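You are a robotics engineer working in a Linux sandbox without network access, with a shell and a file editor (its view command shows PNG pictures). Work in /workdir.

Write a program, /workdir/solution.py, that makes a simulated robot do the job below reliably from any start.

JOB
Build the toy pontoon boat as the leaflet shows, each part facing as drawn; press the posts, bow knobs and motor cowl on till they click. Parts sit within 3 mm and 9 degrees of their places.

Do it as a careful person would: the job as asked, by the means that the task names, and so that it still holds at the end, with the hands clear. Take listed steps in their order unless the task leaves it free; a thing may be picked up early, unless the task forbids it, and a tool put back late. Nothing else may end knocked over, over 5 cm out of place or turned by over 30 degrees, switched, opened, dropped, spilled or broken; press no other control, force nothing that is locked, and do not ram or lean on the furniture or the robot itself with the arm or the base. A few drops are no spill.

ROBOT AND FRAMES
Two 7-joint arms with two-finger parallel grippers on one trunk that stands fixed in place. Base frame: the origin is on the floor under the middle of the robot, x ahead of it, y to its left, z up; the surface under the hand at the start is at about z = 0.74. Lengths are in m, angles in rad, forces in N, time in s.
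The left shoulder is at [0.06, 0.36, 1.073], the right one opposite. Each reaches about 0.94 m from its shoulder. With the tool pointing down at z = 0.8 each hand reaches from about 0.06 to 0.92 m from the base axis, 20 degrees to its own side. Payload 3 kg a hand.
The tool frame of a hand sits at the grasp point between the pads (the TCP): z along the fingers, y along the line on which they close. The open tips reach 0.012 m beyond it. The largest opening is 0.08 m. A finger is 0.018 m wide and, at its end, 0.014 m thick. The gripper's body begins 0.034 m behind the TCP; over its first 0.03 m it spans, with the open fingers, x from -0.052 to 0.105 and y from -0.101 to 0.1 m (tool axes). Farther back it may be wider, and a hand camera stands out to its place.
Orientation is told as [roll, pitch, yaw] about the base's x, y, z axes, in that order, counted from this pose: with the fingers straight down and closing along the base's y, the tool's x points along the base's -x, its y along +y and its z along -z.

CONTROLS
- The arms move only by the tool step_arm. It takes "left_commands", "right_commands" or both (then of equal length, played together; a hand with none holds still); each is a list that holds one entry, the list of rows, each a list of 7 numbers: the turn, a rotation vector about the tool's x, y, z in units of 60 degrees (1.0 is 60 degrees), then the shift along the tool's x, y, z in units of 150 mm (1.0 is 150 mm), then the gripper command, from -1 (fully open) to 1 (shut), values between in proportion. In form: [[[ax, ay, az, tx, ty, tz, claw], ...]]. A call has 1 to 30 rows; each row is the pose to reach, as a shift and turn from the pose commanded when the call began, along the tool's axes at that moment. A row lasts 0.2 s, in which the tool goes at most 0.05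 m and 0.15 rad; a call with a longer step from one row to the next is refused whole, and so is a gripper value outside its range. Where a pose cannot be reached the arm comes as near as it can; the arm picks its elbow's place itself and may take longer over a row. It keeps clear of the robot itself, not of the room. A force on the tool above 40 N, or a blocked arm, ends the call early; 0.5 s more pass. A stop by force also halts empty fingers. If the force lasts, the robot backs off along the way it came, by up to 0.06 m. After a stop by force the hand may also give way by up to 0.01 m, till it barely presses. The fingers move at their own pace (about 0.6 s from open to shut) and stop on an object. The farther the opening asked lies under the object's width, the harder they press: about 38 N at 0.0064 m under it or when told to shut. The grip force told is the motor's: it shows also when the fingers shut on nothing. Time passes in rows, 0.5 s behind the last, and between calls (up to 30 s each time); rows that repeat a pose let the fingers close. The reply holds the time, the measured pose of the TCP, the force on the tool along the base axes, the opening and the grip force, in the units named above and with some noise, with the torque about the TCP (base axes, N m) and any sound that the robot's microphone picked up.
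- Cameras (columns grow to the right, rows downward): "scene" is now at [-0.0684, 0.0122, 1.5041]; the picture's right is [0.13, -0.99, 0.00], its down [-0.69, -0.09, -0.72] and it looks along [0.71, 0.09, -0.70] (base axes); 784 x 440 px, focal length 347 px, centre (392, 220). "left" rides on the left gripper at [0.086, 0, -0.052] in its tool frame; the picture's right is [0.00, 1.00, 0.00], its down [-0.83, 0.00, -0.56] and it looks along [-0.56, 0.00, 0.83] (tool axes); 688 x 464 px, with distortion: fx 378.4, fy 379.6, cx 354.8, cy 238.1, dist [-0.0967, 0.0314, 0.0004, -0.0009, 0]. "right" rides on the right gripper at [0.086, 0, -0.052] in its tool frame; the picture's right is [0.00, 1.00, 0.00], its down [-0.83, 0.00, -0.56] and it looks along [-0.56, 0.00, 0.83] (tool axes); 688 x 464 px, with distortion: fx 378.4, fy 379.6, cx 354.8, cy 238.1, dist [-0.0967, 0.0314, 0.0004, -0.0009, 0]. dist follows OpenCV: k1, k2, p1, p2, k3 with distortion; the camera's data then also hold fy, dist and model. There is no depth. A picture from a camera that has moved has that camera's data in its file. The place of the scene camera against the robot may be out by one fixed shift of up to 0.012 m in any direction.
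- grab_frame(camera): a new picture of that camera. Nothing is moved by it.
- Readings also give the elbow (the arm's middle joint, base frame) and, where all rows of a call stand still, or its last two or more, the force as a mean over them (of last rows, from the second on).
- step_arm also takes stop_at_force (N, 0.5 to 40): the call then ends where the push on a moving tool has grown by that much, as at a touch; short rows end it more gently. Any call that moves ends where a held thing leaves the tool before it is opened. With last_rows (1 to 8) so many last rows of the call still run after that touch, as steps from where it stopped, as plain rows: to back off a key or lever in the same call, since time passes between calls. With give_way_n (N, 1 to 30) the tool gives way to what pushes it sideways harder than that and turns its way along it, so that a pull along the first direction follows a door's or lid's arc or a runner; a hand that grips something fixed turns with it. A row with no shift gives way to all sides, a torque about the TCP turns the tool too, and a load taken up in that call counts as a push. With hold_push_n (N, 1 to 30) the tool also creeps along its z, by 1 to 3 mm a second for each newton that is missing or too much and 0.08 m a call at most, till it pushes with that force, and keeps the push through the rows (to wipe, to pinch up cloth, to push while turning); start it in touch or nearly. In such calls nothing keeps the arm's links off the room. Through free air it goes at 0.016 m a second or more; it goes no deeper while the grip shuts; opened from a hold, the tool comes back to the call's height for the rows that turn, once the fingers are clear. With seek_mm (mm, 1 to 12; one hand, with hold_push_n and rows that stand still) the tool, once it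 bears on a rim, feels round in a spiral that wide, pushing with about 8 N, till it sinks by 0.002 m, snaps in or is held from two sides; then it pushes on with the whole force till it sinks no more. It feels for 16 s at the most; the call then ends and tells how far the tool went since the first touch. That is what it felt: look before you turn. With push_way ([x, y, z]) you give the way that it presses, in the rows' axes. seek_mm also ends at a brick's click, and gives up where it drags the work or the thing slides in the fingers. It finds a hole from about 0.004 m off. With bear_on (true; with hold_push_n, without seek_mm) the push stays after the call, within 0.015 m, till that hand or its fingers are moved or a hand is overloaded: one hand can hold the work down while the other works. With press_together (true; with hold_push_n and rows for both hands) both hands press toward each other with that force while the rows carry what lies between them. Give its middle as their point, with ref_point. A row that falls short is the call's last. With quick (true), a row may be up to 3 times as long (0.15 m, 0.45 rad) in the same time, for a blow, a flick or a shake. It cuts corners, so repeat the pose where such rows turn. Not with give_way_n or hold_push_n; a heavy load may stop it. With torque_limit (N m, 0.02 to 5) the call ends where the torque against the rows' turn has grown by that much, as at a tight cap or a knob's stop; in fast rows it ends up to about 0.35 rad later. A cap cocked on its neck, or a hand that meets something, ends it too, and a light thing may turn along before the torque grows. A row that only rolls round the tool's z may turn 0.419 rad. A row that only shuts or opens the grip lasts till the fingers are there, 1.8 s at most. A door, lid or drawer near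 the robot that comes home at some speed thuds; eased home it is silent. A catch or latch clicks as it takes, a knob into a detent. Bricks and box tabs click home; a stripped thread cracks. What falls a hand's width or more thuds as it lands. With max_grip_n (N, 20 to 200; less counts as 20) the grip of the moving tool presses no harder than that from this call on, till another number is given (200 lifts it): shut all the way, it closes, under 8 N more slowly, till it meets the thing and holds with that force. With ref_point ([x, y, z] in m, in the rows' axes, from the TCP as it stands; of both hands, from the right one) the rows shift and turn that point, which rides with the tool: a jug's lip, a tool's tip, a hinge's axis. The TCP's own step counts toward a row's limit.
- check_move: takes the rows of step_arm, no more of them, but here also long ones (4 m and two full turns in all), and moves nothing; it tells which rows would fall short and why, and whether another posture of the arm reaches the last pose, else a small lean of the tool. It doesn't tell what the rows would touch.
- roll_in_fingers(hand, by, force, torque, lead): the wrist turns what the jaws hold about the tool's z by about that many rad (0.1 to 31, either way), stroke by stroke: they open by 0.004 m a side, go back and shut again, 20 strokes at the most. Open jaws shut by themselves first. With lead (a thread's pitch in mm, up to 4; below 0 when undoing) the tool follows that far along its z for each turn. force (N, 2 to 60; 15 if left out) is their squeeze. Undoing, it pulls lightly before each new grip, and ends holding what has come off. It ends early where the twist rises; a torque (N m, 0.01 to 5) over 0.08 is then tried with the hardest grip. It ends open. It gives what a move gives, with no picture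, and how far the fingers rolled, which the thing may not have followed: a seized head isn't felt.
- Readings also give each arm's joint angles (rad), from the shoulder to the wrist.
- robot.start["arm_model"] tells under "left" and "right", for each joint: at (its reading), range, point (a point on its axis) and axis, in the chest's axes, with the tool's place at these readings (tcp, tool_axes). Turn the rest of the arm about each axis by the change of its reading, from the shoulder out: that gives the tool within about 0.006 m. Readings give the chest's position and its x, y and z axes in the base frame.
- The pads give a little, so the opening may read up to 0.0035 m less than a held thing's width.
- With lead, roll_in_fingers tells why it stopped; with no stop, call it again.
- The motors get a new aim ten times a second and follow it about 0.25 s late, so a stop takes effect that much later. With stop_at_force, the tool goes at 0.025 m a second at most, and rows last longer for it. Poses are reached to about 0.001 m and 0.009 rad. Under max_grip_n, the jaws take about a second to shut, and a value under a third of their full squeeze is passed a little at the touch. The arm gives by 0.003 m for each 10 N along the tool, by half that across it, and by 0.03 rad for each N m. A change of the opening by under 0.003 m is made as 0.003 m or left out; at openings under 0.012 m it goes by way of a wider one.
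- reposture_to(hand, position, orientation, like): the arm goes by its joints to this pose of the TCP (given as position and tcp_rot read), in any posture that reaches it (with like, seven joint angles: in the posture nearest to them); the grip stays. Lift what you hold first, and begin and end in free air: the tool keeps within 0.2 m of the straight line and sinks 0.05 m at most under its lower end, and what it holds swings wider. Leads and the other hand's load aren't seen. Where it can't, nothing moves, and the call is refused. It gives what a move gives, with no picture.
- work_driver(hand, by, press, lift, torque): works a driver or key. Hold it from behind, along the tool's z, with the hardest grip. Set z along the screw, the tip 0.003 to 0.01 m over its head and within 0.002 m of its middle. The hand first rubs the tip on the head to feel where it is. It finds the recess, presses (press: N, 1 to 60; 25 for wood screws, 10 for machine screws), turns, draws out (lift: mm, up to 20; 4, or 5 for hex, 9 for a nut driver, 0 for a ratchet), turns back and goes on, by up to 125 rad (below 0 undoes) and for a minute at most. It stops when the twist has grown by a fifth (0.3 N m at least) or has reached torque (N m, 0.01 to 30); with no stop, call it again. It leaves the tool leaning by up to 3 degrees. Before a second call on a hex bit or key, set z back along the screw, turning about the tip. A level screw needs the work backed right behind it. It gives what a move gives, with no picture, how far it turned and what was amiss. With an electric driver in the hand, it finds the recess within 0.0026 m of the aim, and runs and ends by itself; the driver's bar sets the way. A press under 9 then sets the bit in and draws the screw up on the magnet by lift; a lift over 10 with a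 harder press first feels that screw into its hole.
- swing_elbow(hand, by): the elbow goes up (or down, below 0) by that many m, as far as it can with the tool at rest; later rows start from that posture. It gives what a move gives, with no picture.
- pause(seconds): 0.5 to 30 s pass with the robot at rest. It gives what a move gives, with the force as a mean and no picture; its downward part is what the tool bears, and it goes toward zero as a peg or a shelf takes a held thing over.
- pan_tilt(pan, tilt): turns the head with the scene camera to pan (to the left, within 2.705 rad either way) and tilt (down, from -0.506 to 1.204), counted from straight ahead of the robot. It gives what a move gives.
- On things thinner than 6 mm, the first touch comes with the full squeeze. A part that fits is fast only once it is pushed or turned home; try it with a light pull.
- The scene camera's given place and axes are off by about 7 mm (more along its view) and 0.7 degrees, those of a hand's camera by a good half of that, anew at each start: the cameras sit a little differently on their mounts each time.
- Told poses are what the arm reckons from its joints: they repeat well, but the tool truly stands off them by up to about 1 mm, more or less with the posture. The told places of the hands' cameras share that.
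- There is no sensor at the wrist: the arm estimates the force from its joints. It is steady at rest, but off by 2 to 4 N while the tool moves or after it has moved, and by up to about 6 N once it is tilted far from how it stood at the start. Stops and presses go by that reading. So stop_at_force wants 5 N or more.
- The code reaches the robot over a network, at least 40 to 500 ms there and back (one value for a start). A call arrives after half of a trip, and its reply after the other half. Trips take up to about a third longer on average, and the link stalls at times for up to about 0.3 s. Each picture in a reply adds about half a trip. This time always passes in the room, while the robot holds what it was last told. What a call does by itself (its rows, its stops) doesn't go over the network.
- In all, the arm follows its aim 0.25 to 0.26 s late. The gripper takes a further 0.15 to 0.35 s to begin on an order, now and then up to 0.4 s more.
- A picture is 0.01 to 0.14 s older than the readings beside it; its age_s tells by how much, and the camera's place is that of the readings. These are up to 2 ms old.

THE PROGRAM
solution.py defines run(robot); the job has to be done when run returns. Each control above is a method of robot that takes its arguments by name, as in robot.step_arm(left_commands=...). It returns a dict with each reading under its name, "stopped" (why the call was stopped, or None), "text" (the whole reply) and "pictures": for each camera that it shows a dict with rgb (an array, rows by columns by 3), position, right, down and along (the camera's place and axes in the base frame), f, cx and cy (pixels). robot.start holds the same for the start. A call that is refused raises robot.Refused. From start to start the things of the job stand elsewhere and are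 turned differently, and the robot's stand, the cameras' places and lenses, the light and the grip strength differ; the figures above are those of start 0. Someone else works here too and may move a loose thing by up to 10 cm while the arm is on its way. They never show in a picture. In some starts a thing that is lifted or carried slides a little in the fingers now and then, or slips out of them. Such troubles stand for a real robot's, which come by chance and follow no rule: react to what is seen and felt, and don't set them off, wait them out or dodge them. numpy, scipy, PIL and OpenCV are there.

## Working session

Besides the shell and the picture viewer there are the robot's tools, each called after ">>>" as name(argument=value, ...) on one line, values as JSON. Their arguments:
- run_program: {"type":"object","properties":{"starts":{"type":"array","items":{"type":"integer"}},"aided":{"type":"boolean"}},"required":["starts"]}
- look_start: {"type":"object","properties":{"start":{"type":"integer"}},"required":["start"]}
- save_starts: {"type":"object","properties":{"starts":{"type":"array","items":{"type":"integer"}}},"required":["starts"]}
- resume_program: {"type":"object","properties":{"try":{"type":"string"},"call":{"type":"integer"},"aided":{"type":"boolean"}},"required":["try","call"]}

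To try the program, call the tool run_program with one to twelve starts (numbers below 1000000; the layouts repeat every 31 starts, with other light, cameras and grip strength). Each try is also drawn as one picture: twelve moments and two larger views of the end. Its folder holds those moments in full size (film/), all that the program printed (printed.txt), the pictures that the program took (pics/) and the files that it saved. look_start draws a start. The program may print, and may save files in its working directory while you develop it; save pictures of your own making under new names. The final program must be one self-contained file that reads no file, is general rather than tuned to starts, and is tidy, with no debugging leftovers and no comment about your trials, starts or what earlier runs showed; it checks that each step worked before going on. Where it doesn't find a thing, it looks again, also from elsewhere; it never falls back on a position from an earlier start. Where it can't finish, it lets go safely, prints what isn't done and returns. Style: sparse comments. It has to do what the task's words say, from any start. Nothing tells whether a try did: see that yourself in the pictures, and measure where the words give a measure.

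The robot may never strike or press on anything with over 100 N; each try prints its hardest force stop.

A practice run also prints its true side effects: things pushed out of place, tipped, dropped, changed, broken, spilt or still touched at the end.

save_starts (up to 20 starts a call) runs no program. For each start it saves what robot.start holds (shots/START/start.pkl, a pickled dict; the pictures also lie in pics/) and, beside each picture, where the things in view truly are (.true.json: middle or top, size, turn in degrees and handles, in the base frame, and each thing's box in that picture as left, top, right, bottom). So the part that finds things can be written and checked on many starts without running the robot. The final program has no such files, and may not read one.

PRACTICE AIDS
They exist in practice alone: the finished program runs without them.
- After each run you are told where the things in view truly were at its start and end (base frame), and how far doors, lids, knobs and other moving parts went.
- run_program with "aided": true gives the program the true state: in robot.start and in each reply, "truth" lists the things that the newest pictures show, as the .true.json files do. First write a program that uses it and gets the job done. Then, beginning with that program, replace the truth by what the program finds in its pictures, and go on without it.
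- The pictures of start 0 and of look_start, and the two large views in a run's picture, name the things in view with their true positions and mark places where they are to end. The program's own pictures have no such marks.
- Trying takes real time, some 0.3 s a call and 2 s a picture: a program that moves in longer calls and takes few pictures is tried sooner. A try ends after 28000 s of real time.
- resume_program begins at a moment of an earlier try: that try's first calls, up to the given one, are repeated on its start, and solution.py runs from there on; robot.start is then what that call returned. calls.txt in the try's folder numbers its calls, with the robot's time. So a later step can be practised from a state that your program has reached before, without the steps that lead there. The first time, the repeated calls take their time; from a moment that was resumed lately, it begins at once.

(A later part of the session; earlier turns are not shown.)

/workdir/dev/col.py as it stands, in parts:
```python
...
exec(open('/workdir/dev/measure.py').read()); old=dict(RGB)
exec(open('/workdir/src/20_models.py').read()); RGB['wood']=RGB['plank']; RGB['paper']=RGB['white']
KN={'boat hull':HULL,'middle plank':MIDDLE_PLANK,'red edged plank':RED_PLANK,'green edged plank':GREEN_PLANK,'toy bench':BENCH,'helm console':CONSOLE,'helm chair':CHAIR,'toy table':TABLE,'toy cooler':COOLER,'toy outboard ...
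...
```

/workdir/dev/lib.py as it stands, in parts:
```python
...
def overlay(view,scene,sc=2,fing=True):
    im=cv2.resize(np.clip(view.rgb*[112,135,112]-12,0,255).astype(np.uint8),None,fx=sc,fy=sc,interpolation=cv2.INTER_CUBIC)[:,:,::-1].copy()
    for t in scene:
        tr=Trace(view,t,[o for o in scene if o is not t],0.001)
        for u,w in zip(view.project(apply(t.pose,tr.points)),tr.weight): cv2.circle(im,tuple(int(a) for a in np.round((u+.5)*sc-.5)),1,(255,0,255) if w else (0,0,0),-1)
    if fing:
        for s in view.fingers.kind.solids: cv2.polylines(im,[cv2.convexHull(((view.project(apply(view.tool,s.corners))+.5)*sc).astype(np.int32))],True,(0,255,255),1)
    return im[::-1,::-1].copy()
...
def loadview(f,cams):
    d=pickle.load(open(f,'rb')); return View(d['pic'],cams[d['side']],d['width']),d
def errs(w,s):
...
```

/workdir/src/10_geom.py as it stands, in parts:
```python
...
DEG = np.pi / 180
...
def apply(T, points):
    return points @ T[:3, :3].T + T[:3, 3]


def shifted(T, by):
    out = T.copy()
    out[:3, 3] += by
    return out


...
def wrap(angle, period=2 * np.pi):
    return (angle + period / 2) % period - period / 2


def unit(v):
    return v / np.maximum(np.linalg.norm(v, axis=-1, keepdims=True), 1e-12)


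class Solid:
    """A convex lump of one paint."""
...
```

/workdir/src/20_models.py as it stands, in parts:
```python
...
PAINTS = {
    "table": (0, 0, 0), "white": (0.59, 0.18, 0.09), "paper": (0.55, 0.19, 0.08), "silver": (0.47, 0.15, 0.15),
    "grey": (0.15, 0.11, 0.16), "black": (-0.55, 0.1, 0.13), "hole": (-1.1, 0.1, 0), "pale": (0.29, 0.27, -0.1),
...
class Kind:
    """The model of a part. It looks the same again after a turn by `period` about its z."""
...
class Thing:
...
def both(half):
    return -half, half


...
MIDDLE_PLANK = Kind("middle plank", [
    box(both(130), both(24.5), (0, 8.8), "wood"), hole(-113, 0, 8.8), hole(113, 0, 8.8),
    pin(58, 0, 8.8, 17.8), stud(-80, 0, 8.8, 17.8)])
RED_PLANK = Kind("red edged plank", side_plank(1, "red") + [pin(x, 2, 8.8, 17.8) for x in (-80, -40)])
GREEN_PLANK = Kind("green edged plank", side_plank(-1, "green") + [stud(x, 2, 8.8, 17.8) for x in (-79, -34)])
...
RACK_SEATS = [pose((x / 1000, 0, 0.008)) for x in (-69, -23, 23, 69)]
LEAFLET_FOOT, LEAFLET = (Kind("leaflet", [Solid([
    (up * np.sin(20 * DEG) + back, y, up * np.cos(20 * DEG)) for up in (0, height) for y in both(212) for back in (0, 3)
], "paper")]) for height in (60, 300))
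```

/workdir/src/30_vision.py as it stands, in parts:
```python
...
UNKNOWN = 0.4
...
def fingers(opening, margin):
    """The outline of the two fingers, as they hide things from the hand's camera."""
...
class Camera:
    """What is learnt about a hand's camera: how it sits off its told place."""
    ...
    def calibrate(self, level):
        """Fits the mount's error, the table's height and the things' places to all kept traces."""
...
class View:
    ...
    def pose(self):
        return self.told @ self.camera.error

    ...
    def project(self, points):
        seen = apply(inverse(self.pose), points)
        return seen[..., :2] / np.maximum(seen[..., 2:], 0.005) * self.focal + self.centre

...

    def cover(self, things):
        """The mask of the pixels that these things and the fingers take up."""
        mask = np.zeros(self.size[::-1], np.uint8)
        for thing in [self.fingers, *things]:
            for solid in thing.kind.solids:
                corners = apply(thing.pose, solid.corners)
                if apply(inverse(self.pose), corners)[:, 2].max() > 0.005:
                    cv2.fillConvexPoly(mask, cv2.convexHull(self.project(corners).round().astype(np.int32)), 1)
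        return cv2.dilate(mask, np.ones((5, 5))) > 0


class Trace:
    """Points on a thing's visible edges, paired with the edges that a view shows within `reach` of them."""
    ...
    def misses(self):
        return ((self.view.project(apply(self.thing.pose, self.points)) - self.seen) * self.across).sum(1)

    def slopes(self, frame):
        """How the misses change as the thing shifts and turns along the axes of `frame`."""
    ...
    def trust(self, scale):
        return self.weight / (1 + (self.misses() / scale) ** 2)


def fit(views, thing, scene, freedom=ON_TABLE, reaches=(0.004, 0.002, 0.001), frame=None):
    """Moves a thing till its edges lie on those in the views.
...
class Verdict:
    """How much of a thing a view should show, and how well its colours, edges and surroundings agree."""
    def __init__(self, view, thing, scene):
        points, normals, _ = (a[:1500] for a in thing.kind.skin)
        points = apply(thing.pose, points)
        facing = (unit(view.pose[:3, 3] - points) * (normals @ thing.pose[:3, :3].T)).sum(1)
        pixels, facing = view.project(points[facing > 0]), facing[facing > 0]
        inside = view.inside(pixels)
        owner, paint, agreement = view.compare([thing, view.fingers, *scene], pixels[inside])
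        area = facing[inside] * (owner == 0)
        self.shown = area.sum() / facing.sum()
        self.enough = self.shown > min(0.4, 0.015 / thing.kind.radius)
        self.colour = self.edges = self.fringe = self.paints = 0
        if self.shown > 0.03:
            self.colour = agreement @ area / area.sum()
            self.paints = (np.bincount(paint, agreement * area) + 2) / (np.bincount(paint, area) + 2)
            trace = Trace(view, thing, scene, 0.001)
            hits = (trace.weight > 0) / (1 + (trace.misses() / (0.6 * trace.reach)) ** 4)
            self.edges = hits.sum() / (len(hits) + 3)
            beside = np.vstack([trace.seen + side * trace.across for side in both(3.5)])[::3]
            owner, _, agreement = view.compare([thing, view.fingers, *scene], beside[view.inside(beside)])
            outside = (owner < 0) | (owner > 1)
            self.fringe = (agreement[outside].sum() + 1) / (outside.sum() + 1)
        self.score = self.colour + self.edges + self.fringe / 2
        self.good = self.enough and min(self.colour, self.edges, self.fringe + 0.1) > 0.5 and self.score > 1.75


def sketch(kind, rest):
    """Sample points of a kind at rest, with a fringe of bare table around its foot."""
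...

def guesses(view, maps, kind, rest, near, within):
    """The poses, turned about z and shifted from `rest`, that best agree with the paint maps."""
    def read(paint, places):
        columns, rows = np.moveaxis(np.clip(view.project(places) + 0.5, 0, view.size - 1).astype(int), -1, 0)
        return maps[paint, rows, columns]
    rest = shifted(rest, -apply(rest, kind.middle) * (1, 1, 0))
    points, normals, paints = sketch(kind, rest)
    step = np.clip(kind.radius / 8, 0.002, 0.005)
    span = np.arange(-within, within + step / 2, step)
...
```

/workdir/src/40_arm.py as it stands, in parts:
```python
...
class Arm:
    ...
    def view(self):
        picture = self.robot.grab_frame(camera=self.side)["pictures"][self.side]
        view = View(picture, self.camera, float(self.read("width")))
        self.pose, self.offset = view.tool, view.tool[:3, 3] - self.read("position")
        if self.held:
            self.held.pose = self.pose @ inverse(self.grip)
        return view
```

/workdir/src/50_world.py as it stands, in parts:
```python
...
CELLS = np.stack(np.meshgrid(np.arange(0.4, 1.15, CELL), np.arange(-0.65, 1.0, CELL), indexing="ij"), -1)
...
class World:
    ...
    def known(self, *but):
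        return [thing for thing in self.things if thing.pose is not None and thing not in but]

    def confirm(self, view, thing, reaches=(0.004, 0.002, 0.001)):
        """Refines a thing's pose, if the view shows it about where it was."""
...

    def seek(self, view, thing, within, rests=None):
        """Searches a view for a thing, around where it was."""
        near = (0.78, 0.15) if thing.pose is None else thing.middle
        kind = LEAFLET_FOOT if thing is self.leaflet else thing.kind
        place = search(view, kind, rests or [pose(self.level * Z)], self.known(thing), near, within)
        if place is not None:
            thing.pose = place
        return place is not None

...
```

View /workdir/tmp/m.png

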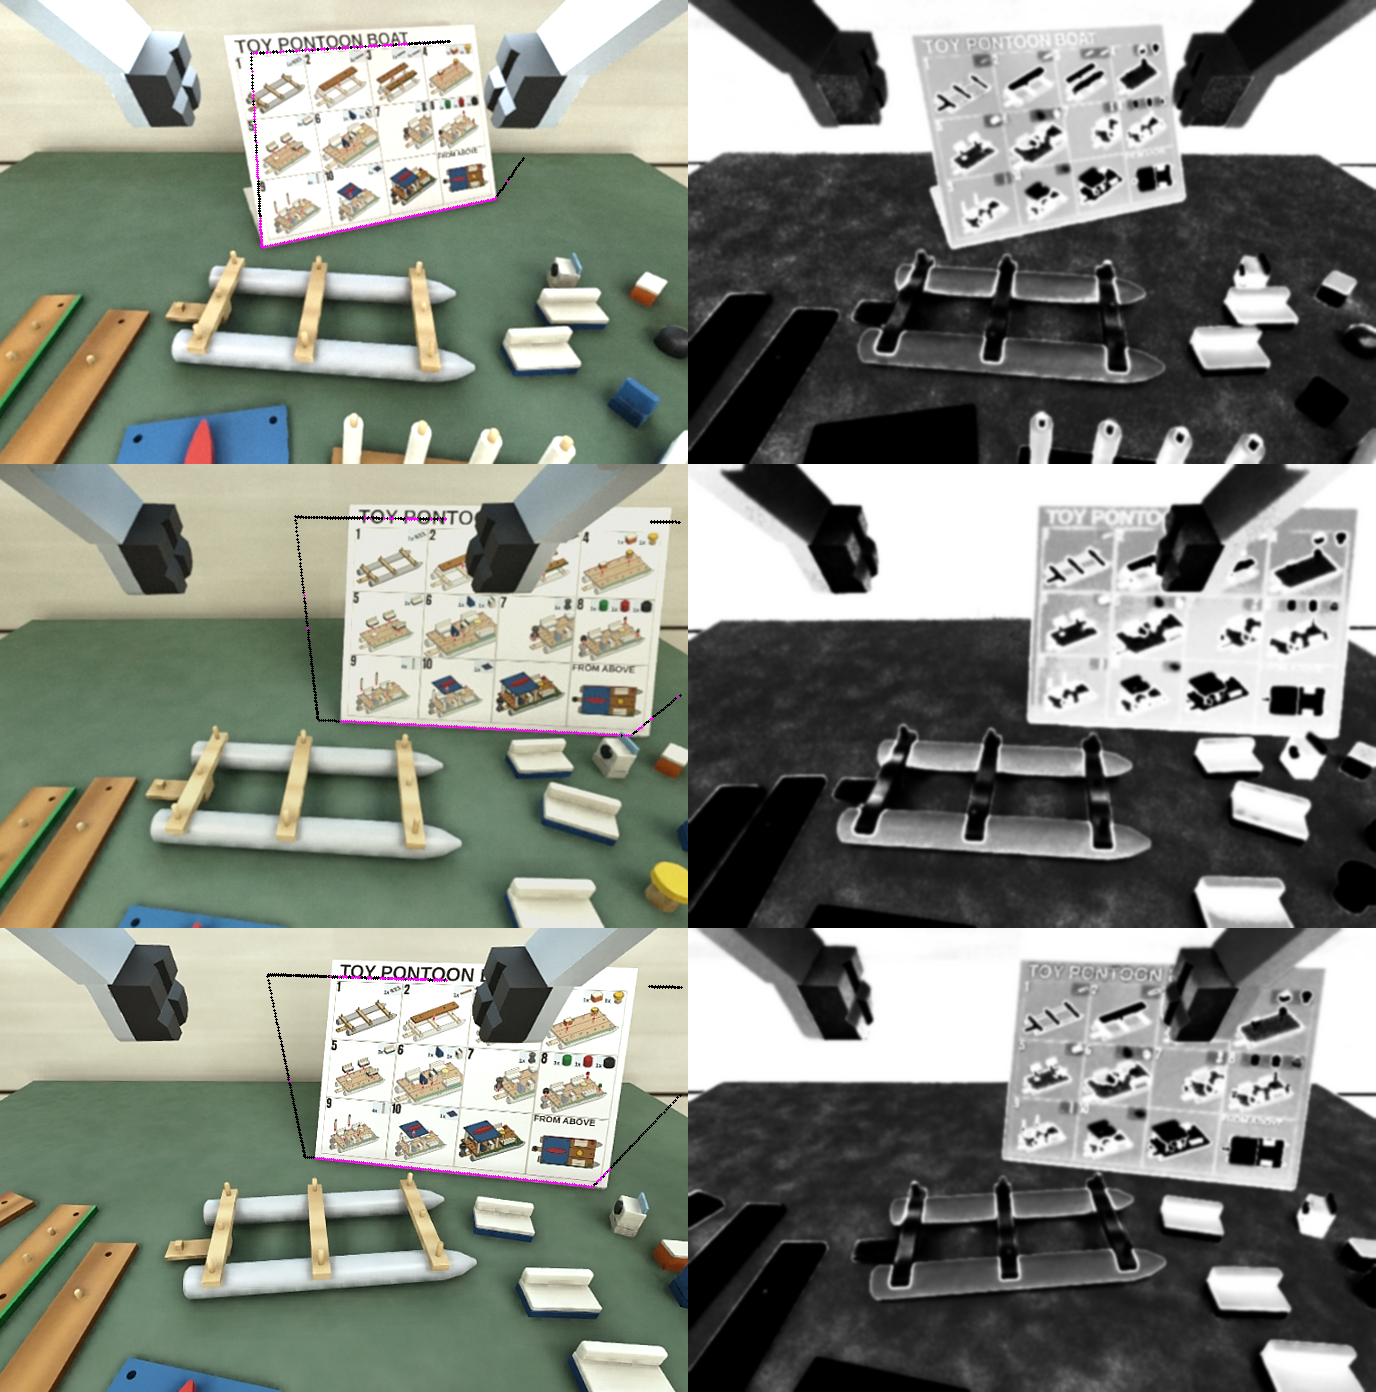

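```bash
cd /workdir; python3 - <<'E'
s=open('src/20_models.py').read()
s=s[:s.index('LEAFLET_FOOT, LEAFLET')]+'''LEAFLET = Kind("leaflet", [Solid([(0.364 * up + back, y, up) for up in (0, 285) for y in both(212) for back in (0, 3)],
                                 "paper")])
'''
s=s.replace('"paper": (0.55, 0.19, 0.08)','"paper": (0.6, 0.17, 0.11)')
open('src/20_models.py','w').write(s)
v=open('src/30_vision.py').read()
v=v.replace('''    def cover(self, things):
        """The mask of the pixels that these things and the fingers take up."""
''','''    def unexplained(self, things):
        """The paint maps, made non-committal at the border and where these things or the fingers are."""
''').replace('''        return cv2.dilate(mask, np.ones((5, 5))) > 0
''','''        mask[[0, -1]] = mask[:, [0, -1]] = 1
        return np.where(cv2.dilate(mask, np.ones((5, 5))), np.float32(UNKNOWN), self.paint_maps)

    def read(self, maps, paints, points):
        columns, rows = np.moveaxis(np.clip(self.project(points) + 0.5, 0, self.size - 1).astype(int), -1, 0)
        return maps[paints, rows, columns]
''')
a=v.index('def guesses(')
v=v[:a]+'''def grid(near, within, step):
    span = np.arange(-within, within + step / 2, step)
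    return np.array(np.meshgrid(span + near[0], span + near[1], 0)).reshape(3, -1).T


def rank(view, maps, samples, places, yaws):
    """The places and yaws at which sample points agree best with the paint maps, with their scores."""
    points, normals, paints = samples
    turns = Rotation.from_rotvec(yaws[:, None] * Z).as_matrix().transpose(0, 2, 1)
    sights = unit(view.pose[:3, 3] - places - points.mean(0) * Z)
    place, yaw = (a.ravel() for a in np.indices((len(places), len(yaws))))
    for count, keep in ((16, 20000), (60, 1500), (len(points), 400)):
        spots, faces, scores = points[:count] @ turns, normals[:count] @ turns, np.zeros(len(place))
        for part in np.array_split(np.arange(len(place)), len(place) * count // 500000 + 1):
            facing = np.maximum((faces[yaw[part]] * sights[place[part], None]).sum(2), 0)
            agreement = view.read(maps, paints[:count], places[place[part], None] + spots[yaw[part]])
            scores[part] = (agreement * facing).sum(1) / (facing.sum(1) + 0.02 * count)
        best = np.argsort(-scores)[:keep]
        place, yaw, scores = place[best], yaw[best], scores[best]
    return list(zip(places[place], yaws[yaw], scores))


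def guesses(view, maps, kind, rest, near, within):
    """A few poses, turned about z and shifted from `rest`, that agree with the paint maps."""
    rest = shifted(rest, -apply(rest, kind.middle) * (1, 1, 0))
    points, normals, paints = samples = sketch(kind, rest)
    step = np.clip(kind.radius / 8, 0.002, 0.005)
    places = grid(near, within, step)
    crown = Z * points[np.argmin(np.linalg.norm(points[:, :2], axis=1) + (normals[:, 2] < 0.3) + (paints == 0)), 2]
    places = places[view.read(maps, np.unique(kind.paints)[:, None], places + crown).max(0) > 0.6]
    period = kind.period if rest[2, 2] > 0.99 else 2 * np.pi
    yaws = np.linspace(0, period, max(1, int(period * kind.radius / step / 1.5)), endpoint=False)
    found, ranked = [], rank(view, maps, samples, places, yaws)
    for at, yaw, score in ranked:
        if score > max(0.5, 0.85 * ranked[0][2]) and len(found) < 4 and all(
                np.linalg.norm(at - other) > kind.radius / 3 or abs(wrap(yaw - turn, period or 1)) > 0.5
                for other, turn in found):
            found.append((at, yaw))
    return [pose(at, yaw * Z) @ rest for at, yaw in found]


def search(view, kind, rests, scene, near, within, shown):
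    """The pose of a thing of this kind that the view shows apart from `scene`, or None."""
    def attempt(place):
        thing = Thing(kind, place)
        fit([view], thing, scene, view.camera.freedom, (0.005, 0.003, 0.001))
        return Verdict(view, thing, scene), thing

    def best():
        return max(tried, key=lambda entry: entry[0].score + entry[0].good)
    maps = view.unexplained(scene)
    tried = [attempt(place) for rest in rests for place in guesses(view, maps, kind, rest, near, within)]
    if not tried:
        return None
    _, thing = best()
    if kind.period or thing.pose[2, 2] < 0.99:
        for yaw in (np.pi,) if kind.radius > 0.035 else (np.pi, np.pi / 2, -np.pi / 2):
            tried.append(attempt(pose(thing.middle, yaw * Z) @ shifted(thing.pose, -thing.middle)))
    verdict, thing = best()
    return thing.pose if verdict.good and verdict.shown > shown else None


def search_leaflet(view, level):
    """The leaflet's pose, told by its lower part and the bare table before and beside it, or None."""
    count = np.arange(240)
    up, across, role = 0.08 * (count * 0.618 % 1) ** 2 + 0.004, 0.41 * (count * 0.755 % 1 - 0.5), count % 4
    points = np.column_stack([0.364 * up, np.where(role == 1, 0.221 * np.sign(across), across), level + up])
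    points[role == 3] = points[role == 3] * Y + (-0.008, 0, level)
    samples = points, np.tile((-0.8, 0, 0.6), (240, 1)), np.where(role % 2, 0, LEAFLET.paints[0])
    places = grid((0.95, 0.05), 0.36, 0.008)
    at, yaw, score = rank(view, view.unexplained([]), samples, places, np.arange(-40, 41, 2) * DEG)[0]
    return pose(at + level * Z, yaw * Z) if score > 0.75 else None
'''
v=v.replace("self.colour = self.edges = self.fringe = self.paints = 0","self.colour = self.worst_paint = self.edges = self.fringe = 0")
v=v.replace("self.paints = (np.bincount(paint, agreement * area) + 2) / (np.bincount(paint, area) + 2)","self.worst_paint = ((np.bincount(paint, agreement * area) + 2) / (np.bincount(paint, area) + 2)).min()")
open('src/30_vision.py','w').write(v)
w=open('src/50_world.py').read()
a=w.index('    def seek(')
w=w[:a]+'''    def seek(self, view, thing, within, shown=0.5):
        """Searches a view for a thing, around where it was."""
        near = (0.78, 0.15) if thing.pose is None else thing.middle
        place = search(view, thing.kind, [pose(self.level * Z)], self.known(thing), near, within, shown)
        if place is not None:
            thing.pose = place
        return place is not None

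    def take_in(self, view):
        """Finds what a survey view shows, and learns the camera's mount from it."""
        if self.leaflet.pose is None:
            self.leaflet.pose = search_leaflet(view, self.level)
        seen = []
        for thing in self.things[1:]:
            if thing.pose is None:
                found = self.seek(view, thing, 0.65, 0.7)
            else:
                found = Verdict(view, thing, self.known(thing)).shown > 0.4 and (
                    self.confirm(view, thing) or self.seek(view, thing, 0.02))
            if found:
                seen.append(thing)
        for thing in seen:
            trace = Trace(view, thing, self.known(thing), 0.001)
            trace.weight = trace.trust(1)
            view.camera.traces.append(trace)
        if view.camera.traces:
            self.level = view.camera.calibrate(self.level)
        self.bare |= view.read(view.unexplained([]), 0, np.dstack([CELLS, np.full(self.bare.shape, self.level)])) > 0.7
'''
open('src/50_world.py','w').write(w)
E
cat > dev/t_leaf.py <<'E'
exec(open('/workdir/dev/lib.py').read())
ims=[]; _r=rank
def rank(*a):
    o=_r(*a); print('score',o[0]); return o
for s in (0,3,6,9):
  for n in (1,2,7):
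    v,d=loadview(f'runs/010_start{s}/v{n:03d}.pkl',{'left':Camera(),'right':Camera()})
    p=search_leaflet(v,.74); ims.append(overlay(v,[Thing(LEAFLET,p)] if p is not None else [],1,False))
cv2.imwrite('tmp/m.png',cv2.resize(np.vstack([np.hstack(ims[i:i+3]) for i in range(0,len(ims),3)]),None,fx=.6,fy=.6,interpolation=cv2.INTER_AREA))
E
time python3 dev/t_leaf.py | cut -c1-330
```

```text
score (array([1.03 , 0.066, 0.   ]), np.float64(0.3141592653589793), np.float64(0.9019429327319428))
score (array([0.75 , 0.146, 0.   ]), np.float64(-0.06981317007977318), np.float64(0.5881292603582637))
score (array([1.038, 0.058, 0.   ]), np.float64(0.3490658503988659), np.float64(0.8978243691416672))
score (array([ 0.918, -0.07 ,  0.   ]), np.float64(-0.06981317007977318), np.float64(0.8712422458394552))
score (array([0.734, 0.154, 0.   ]), np.float64(-0.03490658503988659), np.float64(0.6247792862196346))
score (array([ 0.934, -0.07 ,  0.   ]), np.float64(-0.10471975511965978), np.float64(0.8644983995687551))
score (array([ 0.966, -0.022,  0.   ]), np.float64(-0.17453292519943295), np.float64(0.9082373991201284))
score (array([0.766, 0.138, 0.   ]), np.float64(0.10471975511965978), np.float64(0.6063098384395165))
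score (array([ 0.966, -0.03 ,  0.   ]), np.float64(-0.17453292519943295), np.float64(0.9202765064692429))
score (array([1.054, 0.122, 0.   ]), np.float64(0.13962634015954636), np.float64(0.9078747534955169))
score (array([0.758, 0.154, 0.   ]), np.float64(-0.24434609527920614), np.float64(0.6341891587417676))
score (array([1.046, 0.13 , 0.   ]), np.float64(0.13962634015954636), np.float64(0.9102053239499308))
real	0m8.741s
user	0m8.370s
sys	0m0.554s
```

View /workdir/tmp/m.png

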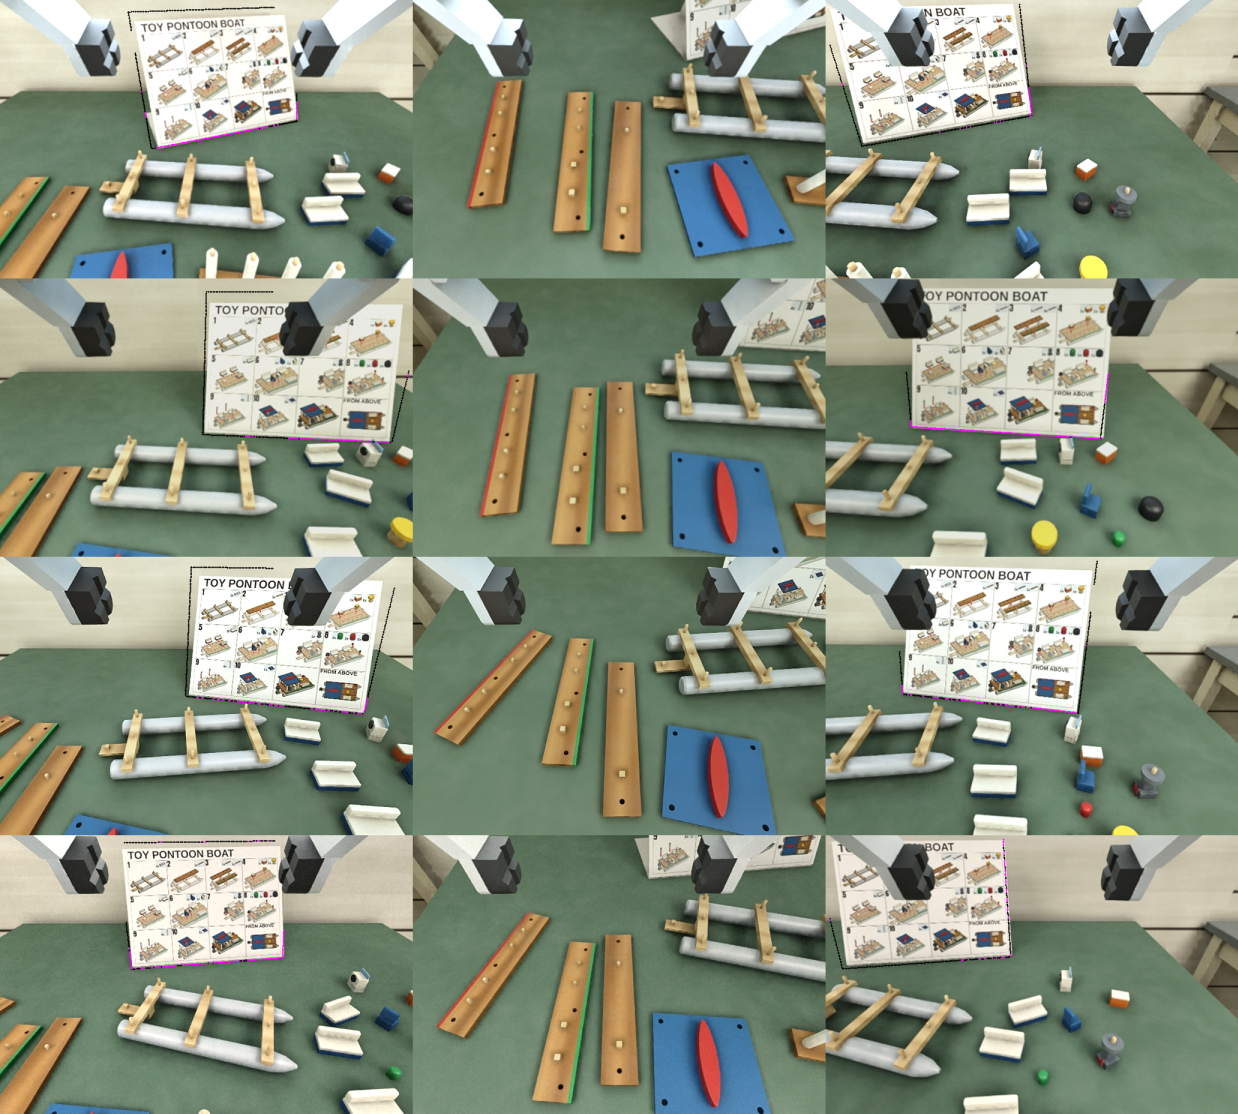

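```bash
cd /workdir; sed -i 's/self.good = self.enough and min(self.colour, self.edges, self.fringe + 0.1) > 0.5 and self.score > 1.75/self.good = self.enough and min(self.edges, self.fringe + 0.1, self.worst_paint + 0.15) > 0.5 and self.score > 1.75/' src/30_vision.py
cat > dev/t_surv.py <<'E'
exec(open('/workdir/dev/lib.py').read())
import collections
st=collections.defaultdict(list); bad=collections.defaultdict(list)
for run in sys.argv[1:]:
  s=int(run.split('start')[1]); w=World(); cams={'left':Camera(),'right':Camera()}; vs=[]; t0=time.time()
  for f in sorted(glob.glob(f'runs/{run}/v*.pkl')):
    v,d=loadview(f,cams); w.take_in(v); vs.append(v)
  print(run,round(time.time()-t0),'level',w.level,errs(w,s))
  for v in vs:
    tr=[t for t in v.camera.traces if t.view is v]; v.camera.calibrated=True; v.fingers=Thing(fingers(.08,1),v.tool)
    if tr:
        J=np.vstack([-t.slopes(v.pose) for t in tr]); r=np.concatenate([t.misses() for t in tr]); wt=np.concatenate([t.weight for t in tr]); sg=np.array([.001]*3+[.003]*3)
        x=-np.linalg.solve((J*sg).T*wt@(J*sg)+np.eye(6),(J*sg).T*wt@r)*sg
        print('  ',len(tr),len(r),'med',np.median(np.abs(r[wt>0])).round(2),np.median(np.abs((r+J@x)[wt>0])).round(2),x[:3]*1e3,x[3:]/DEG)
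    for t in w.known(w.leaflet):
        c=Thing(t.kind,t.pose); fit([v],c,w.known(t)); vd=Verdict(v,c,w.known(t))
        if vd.enough: st[t.kind.name].append((vd.colour,vd.worst_paint,vd.edges,vd.fringe,vd.score,vd.good))
        if 'plank' in t.kind.name and vd.shown>.5:
            for k in (RED_PLANK,GREEN_PLANK,MIDDLE_PLANK):
                for yaw in (0,np.pi):
                    if k is t.kind and yaw==0: continue
                    c=Thing(k,t.pose@pose(turn=yaw*Z)); fit([v],c,w.known(t)); vd=Verdict(v,c,w.known(t)); bad[k.name+' on '+t.kind.name].append((vd.colour,vd.worst_paint,vd.edges,vd.fringe,vd.score,vd.good))
  for c in cams.values(): c.traces=[]
  pickle.dump(dict(poses=[t.pose for t in w.things],bare=w.bare,level=w.level,err={k:c.error for k,c in cams.items()}),open(f'tmp/world{s}.pkl','wb'))
for k,a in st.items(): a=np.array(a,float); print(f'{k:20s}',len(a),'min',a.min(0),'med',np.median(a,0),'good',a[:,-1].mean().round(2))
for k,a in bad.items(): a=np.array(a,float); print(f'{k:40s}',len(a),'max',a.max(0))
E
python3 dev/t_surv.py 010_start0 010_start3 010_start6 010_start9
```

```text
010_start0 22 level 0.7408136864382258 leaflet [1.03  0.066] 18 | hull -0.4,-8.2,-0 | post rack [0.654 0.069] -96 | canopy -0.3,0.9,0 | red edged 1.1,2.3,-0 | green edg 1.1,1.6,-0 | middle pl 1.5,1.2,0 | bench 0.0,0.3,0 | bench -0.2,-0.0,-0 | bench -0.3,0.6,0 | toy table 0.2,0.9,0 | helm chai 0.3,-0.1,-0 | cooler -0.4,0.4,0 | helm cons -0.8,-1.1,0 | outboard 0.3,0.4,-0 | motor cow 0.1,0.6,0 | red bow k 0.6,0.0,0 | green bow 0.4,0.7,0
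   5 1416 med 0.95 0.25 [-1.849  0.35  -0.26 ] [ 0.195  0.168 -0.025]
   5 2818 med 0.47 0.35 [ 0.181  1.017 -0.946] [ 0.206 -0.067  0.127]
   1 545 med 0.15 0.1 [-0.988 -0.723  1.512] [-0.017 -0.026 -0.034]
   3 2146 med 0.29 0.27 [ 1.081 -0.974  0.409] [-0.191 -0.265  0.02 ]
   2 766 med 0.72 0.41 [ 2.189  0.577 -0.193] [-0.042 -0.398  0.093]
   7 2039 med 1.22 0.3 [-1.243 -0.237  1.485] [-0.085  0.03  -0.055]
   8 1382 med 0.22 0.21 [-0.362  0.172  0.273] [0.031 0.055 0.009]
   11 1309 med 0.28 0.28 [0.392 0.188 0.126] [ 0.016 -0.055 -0.017]
   10 2645 med 0.24 0.23 [ 0.24   0.003 -0.054] [ 0.001 -0.039 -0.008]
   7 664 med 0.24 0.19 [-0.187  0.406  0.007] [ 0.108  0.036 -0.06 ]
   3 421 med 0.39 0.31 [-0.683  0.152  0.174] [0.029 0.105 0.029]
010_start3 18 level 0.7422892963665368 leaflet [ 0.918 -0.07 ] -4 | hull -2.2,-8.5,1 | post rack [0.584 0.081] -93 | canopy -1.7,-0.1,0 | red edged -1.6,1.2,0 | green edg -1.3,-0.1,-0 | middle pl -1.2,0.1,-0 | bench -1.7,1.2,0 | bench -1.6,0.7,0 | bench -1.2,0.2,0 | toy table -0.7,0.9,0 | helm chai -1.1,0.6,0 | cooler -0.7,1.6,0 | helm cons -1.3,-0.7,0 | outboard -0.0,1.2,1 | motor cow -0.3,1.3,0 | red bow k -0.3,0.2,0 | green bow -0.4,1.0,0
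   5 1572 med 1.13 0.26 [-2.569  2.547 -0.388] [ 0.132  0.342 -0.139]
   5 3043 med 0.49 0.35 [ 1.353  2.68  -1.349] [ 0.332 -0.236 -0.177]
   3 2314 med 0.32 0.32 [ 1.239 -2.437 -0.64 ] [-0.565 -0.304  0.089]
   3 1447 med 0.45 0.32 [-0.242  1.009 -1.523] [0.082 0.22  0.025]
   11 2418 med 1.91 0.3 [-0.544  2.118 -0.37 ] [ 0.031  0.207 -0.167]
   10 1486 med 0.29 0.27 [-0.953 -0.056  0.488] [0.034 0.121 0.052]
   11 1396 med 0.28 0.27 [ 0.523  0.449 -0.294] [ 0.079 -0.104 -0.017]
   7 2004 med 0.28 0.27 [ 0.068  0.306 -0.046] [ 0.029 -0.014 -0.005]
   8 759 med 0.32 0.22 [-0.75   0.274  0.37 ] [0.064 0.165 0.075]
   5 422 med 0.31 0.24 [ 0.065 -0.085 -0.018] [ 0.053 -0.039  0.075]
010_start6 18 level 0.7401290654991975 leaflet [ 0.966 -0.022] -10 | hull 1.4,-8.8,0 | post rack [0.596 0.063] 109 | canopy 0.6,-0.8,-0 | red edged -0.0,-0.6,0 | green edg -0.0,-1.3,0 | middle pl 1.2,-1.0,0 | bench 0.1,-0.6,0 | bench -0.9,-1.0,-0 | bench -0.3,0.2,-1 | toy table -0.7,0.4,0 | helm chai -0.2,0.8,93 | cooler -0.2,-0.9,-0 | helm cons -0.5,-1.7,-0 | outboard -1.0,-0.3,-0 | motor cow -0.1,0.3,0 | red bow k 0.3,-0.0,0 | green bow -0.5,-0.3,0
   4 1518 med 0.64 0.23 [-0.512  1.652  1.238] [0.157 0.111 0.085]
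   5 2837 med 0.36 0.28 [-0.078  1.124  0.987] [ 0.046  0.035 -0.168]
   1 589 med 0.13 0.14 [-0.184 -0.032  1.093] [ 0.053 -0.03   0.023]
   3 1988 med 0.35 0.26 [-1.103 -0.638  0.196] [-0.225  0.374 -0.007]
   2 885 med 0.84 0.26 [-0.464 -1.791 -0.33 ] [-0.017  0.124  0.063]
   10 2318 med 1.51 0.26 [ 2.278 -0.469 -0.028] [-0.133 -0.16  -0.008]
   8 1480 med 0.32 0.48 [-1.52  -1.933 -0.001] [-0.227  0.227 -0.101]
   11 1320 med 0.29 0.27 [-0.684  0.259  0.297] [0.052 0.134 0.028]
   7 2217 med 0.23 0.23 [ 0.087 -0.137  0.026] [-0.023 -0.014 -0.006]
   8 825 med 0.26 0.2 [-0.602  0.013 -0.265] [-0.007  0.117 -0.013]
   5 533 med 0.29 0.27 [-0.69  -0.494  0.598] [-0.082  0.176  0.064]
010_start9 19 level 0.7401491580233192 leaflet [1.054 0.122] 8 | hull -1.6,-9.4,0 | post rack [0.612 0.076] -102 | canopy 0.7,0.3,-0 | red edged 0.0,1.5,0 | green edg 0.9,1.2,-0 | middle pl 0.7,1.8,-0 | bench 0.2,-0.1,0 | bench -0.7,0.5,0 | bench 0.8,0.3,-0 | toy table 0.0,0.3,0 | helm chai -0.1,0.2,-0 | cooler 0.2,0.4,-0 | helm cons -0.1,-1.5,-1 | outboard 0.5,0.4,1 | motor cow 0.6,0.8,0 | red bow k 0.5,0.7,0 | green bow 0.1,-0.1,0
   6 1593 med 0.54 0.22 [-2.957  0.171  0.521] [0.115 0.186 0.044]
   5 2807 med 0.32 0.32 [-0.44   1.741 -0.933] [0.289 0.012 0.024]
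   1 590 med 0.12 0.12 [-0.095  0.232  0.461] [ 0.078 -0.045  0.001]
   3 2445 med 0.24 0.24 [-0.105 -0.202 -0.168] [-0.086  0.102 -0.002]
   3 1414 med 0.51 0.42 [ 3.162  0.528 -0.274] [ 0.181 -0.373 -0.2  ]
   9 2151 med 0.74 0.25 [-0.01   0.284  2.232] [-0.084 -0.063  0.037]
   8 1587 med 0.22 0.21 [-0.424 -0.065  0.184] [-0.009  0.06   0.011]
   10 1132 med 0.35 0.65 [ 6.538 -1.384 -0.871] [-0.271 -1.163 -0.127]
   8 2197 med 0.25 0.24 [ 0.392 -0.274  0.006] [-0.041 -0.062 -0.031]
   8 713 med 0.22 0.18 [ 0.105  0.104 -0.173] [ 0.015 -0.027 -0.01 ]
   3 445 med 0.26 0.23 [-0.036  0.227  0.182] [ 0.077 -0.002  0.051]
hull                 27 min [0.447 0.379 0.57  0.435 1.235 0.   ] med [0.929 0.91  0.811 0.845 2.16  1.   ] good 0.89
post rack            24 min [0.813 0.719 0.782 0.72  2.088 1.   ] med [0.915 0.87  0.93  0.918 2.28  1.   ] good 1.0
canopy               17 min [0.785 0.681 0.849 0.909 2.2   1.   ] med [0.948 0.884 0.931 0.999 2.334 1.   ] good 1.0
green edged plank    16 min [0.863 0.44  0.863 0.692 2.174 1.   ] med [0.926 0.699 0.949 0.887 2.302 1.   ] good 1.0
middle plank         20 min [0.778 0.373 0.845 0.891 2.18  1.   ] med [0.925 0.712 0.947 0.985 2.322 1.   ] good 1.0
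bench                62 min [0.679 0.298 0.582 0.681 1.815 0.   ] med [0.921 0.769 0.816 0.929 2.197 1.   ] good 0.98
helm chair           22 min [0.832 0.833 0.446 0.573 1.677 0.   ] med [0.919 0.919 0.778 0.916 2.158 1.   ] good 0.82
cooler               21 min [0.614 0.568 0.703 0.739 1.89  1.   ] med [0.856 0.846 0.912 0.904 2.219 1.   ] good 1.0
helm console         18 min [0.811 0.474 0.736 0.66  1.98  1.   ] med [0.894 0.619 0.854 0.92  2.201 1.   ] good 1.0
motor cowl           16 min [0.783 0.785 0.735 0.611 2.073 1.   ] med [0.822 0.824 0.895 1.    2.2   1.   ] good 1.0
red edged plank      8 min [0.923 0.727 0.857 0.636 2.162 1.   ] med [0.963 0.785 0.919 0.821 2.271 1.   ] good 1.0
toy table            17 min [0.947 0.763 0.51  0.801 1.937 1.   ] med [0.99  0.903 0.796 0.962 2.263 1.   ] good 1.0
outboard             18 min [0.756 0.568 0.61  0.882 1.885 1.   ] med [0.961 0.942 0.712 0.937 2.121 1.   ] good 1.0
red bow knob         15 min [0.995 0.995 0.822 0.645 2.231 1.   ] med [0.998 0.998 0.904 1.    2.367 1.   ] good 1.0
green bow knob       18 min [0.995 0.995 0.536 0.734 2.009 1.   ] med [1.    1.    0.805 0.965 2.289 1.   ] good 1.0
red edged plank on middle plank          28 max [0.715 0.104 0.611 1.    1.752 0.   ]
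green edged plank on middle plank        28 max [0.702 0.056 0.539 1.    1.595 0.   ]
middle plank on middle plank             14 max [0.943 0.514 0.926 1.    2.339 1.   ]
red edged plank on red edged plank       7 max [0.682 0.073 0.574 0.989 1.75  0.   ]
green edged plank on red edged plank     14 max [0.738 0.066 0.502 0.93  1.471 0.   ]
middle plank on red edged plank          14 max [0.79  0.095 0.889 1.    2.127 0.   ]
red edged plank on green edged plank     20 max [0.76  0.078 0.774 0.93  1.878 0.   ]
green edged plank on green edged plank   10 max [0.617 0.071 0.483 0.776 1.482 0.   ]
middle plank on green edged plank        20 max [0.825 0.095 0.888 0.944 2.093 0.   ]
```

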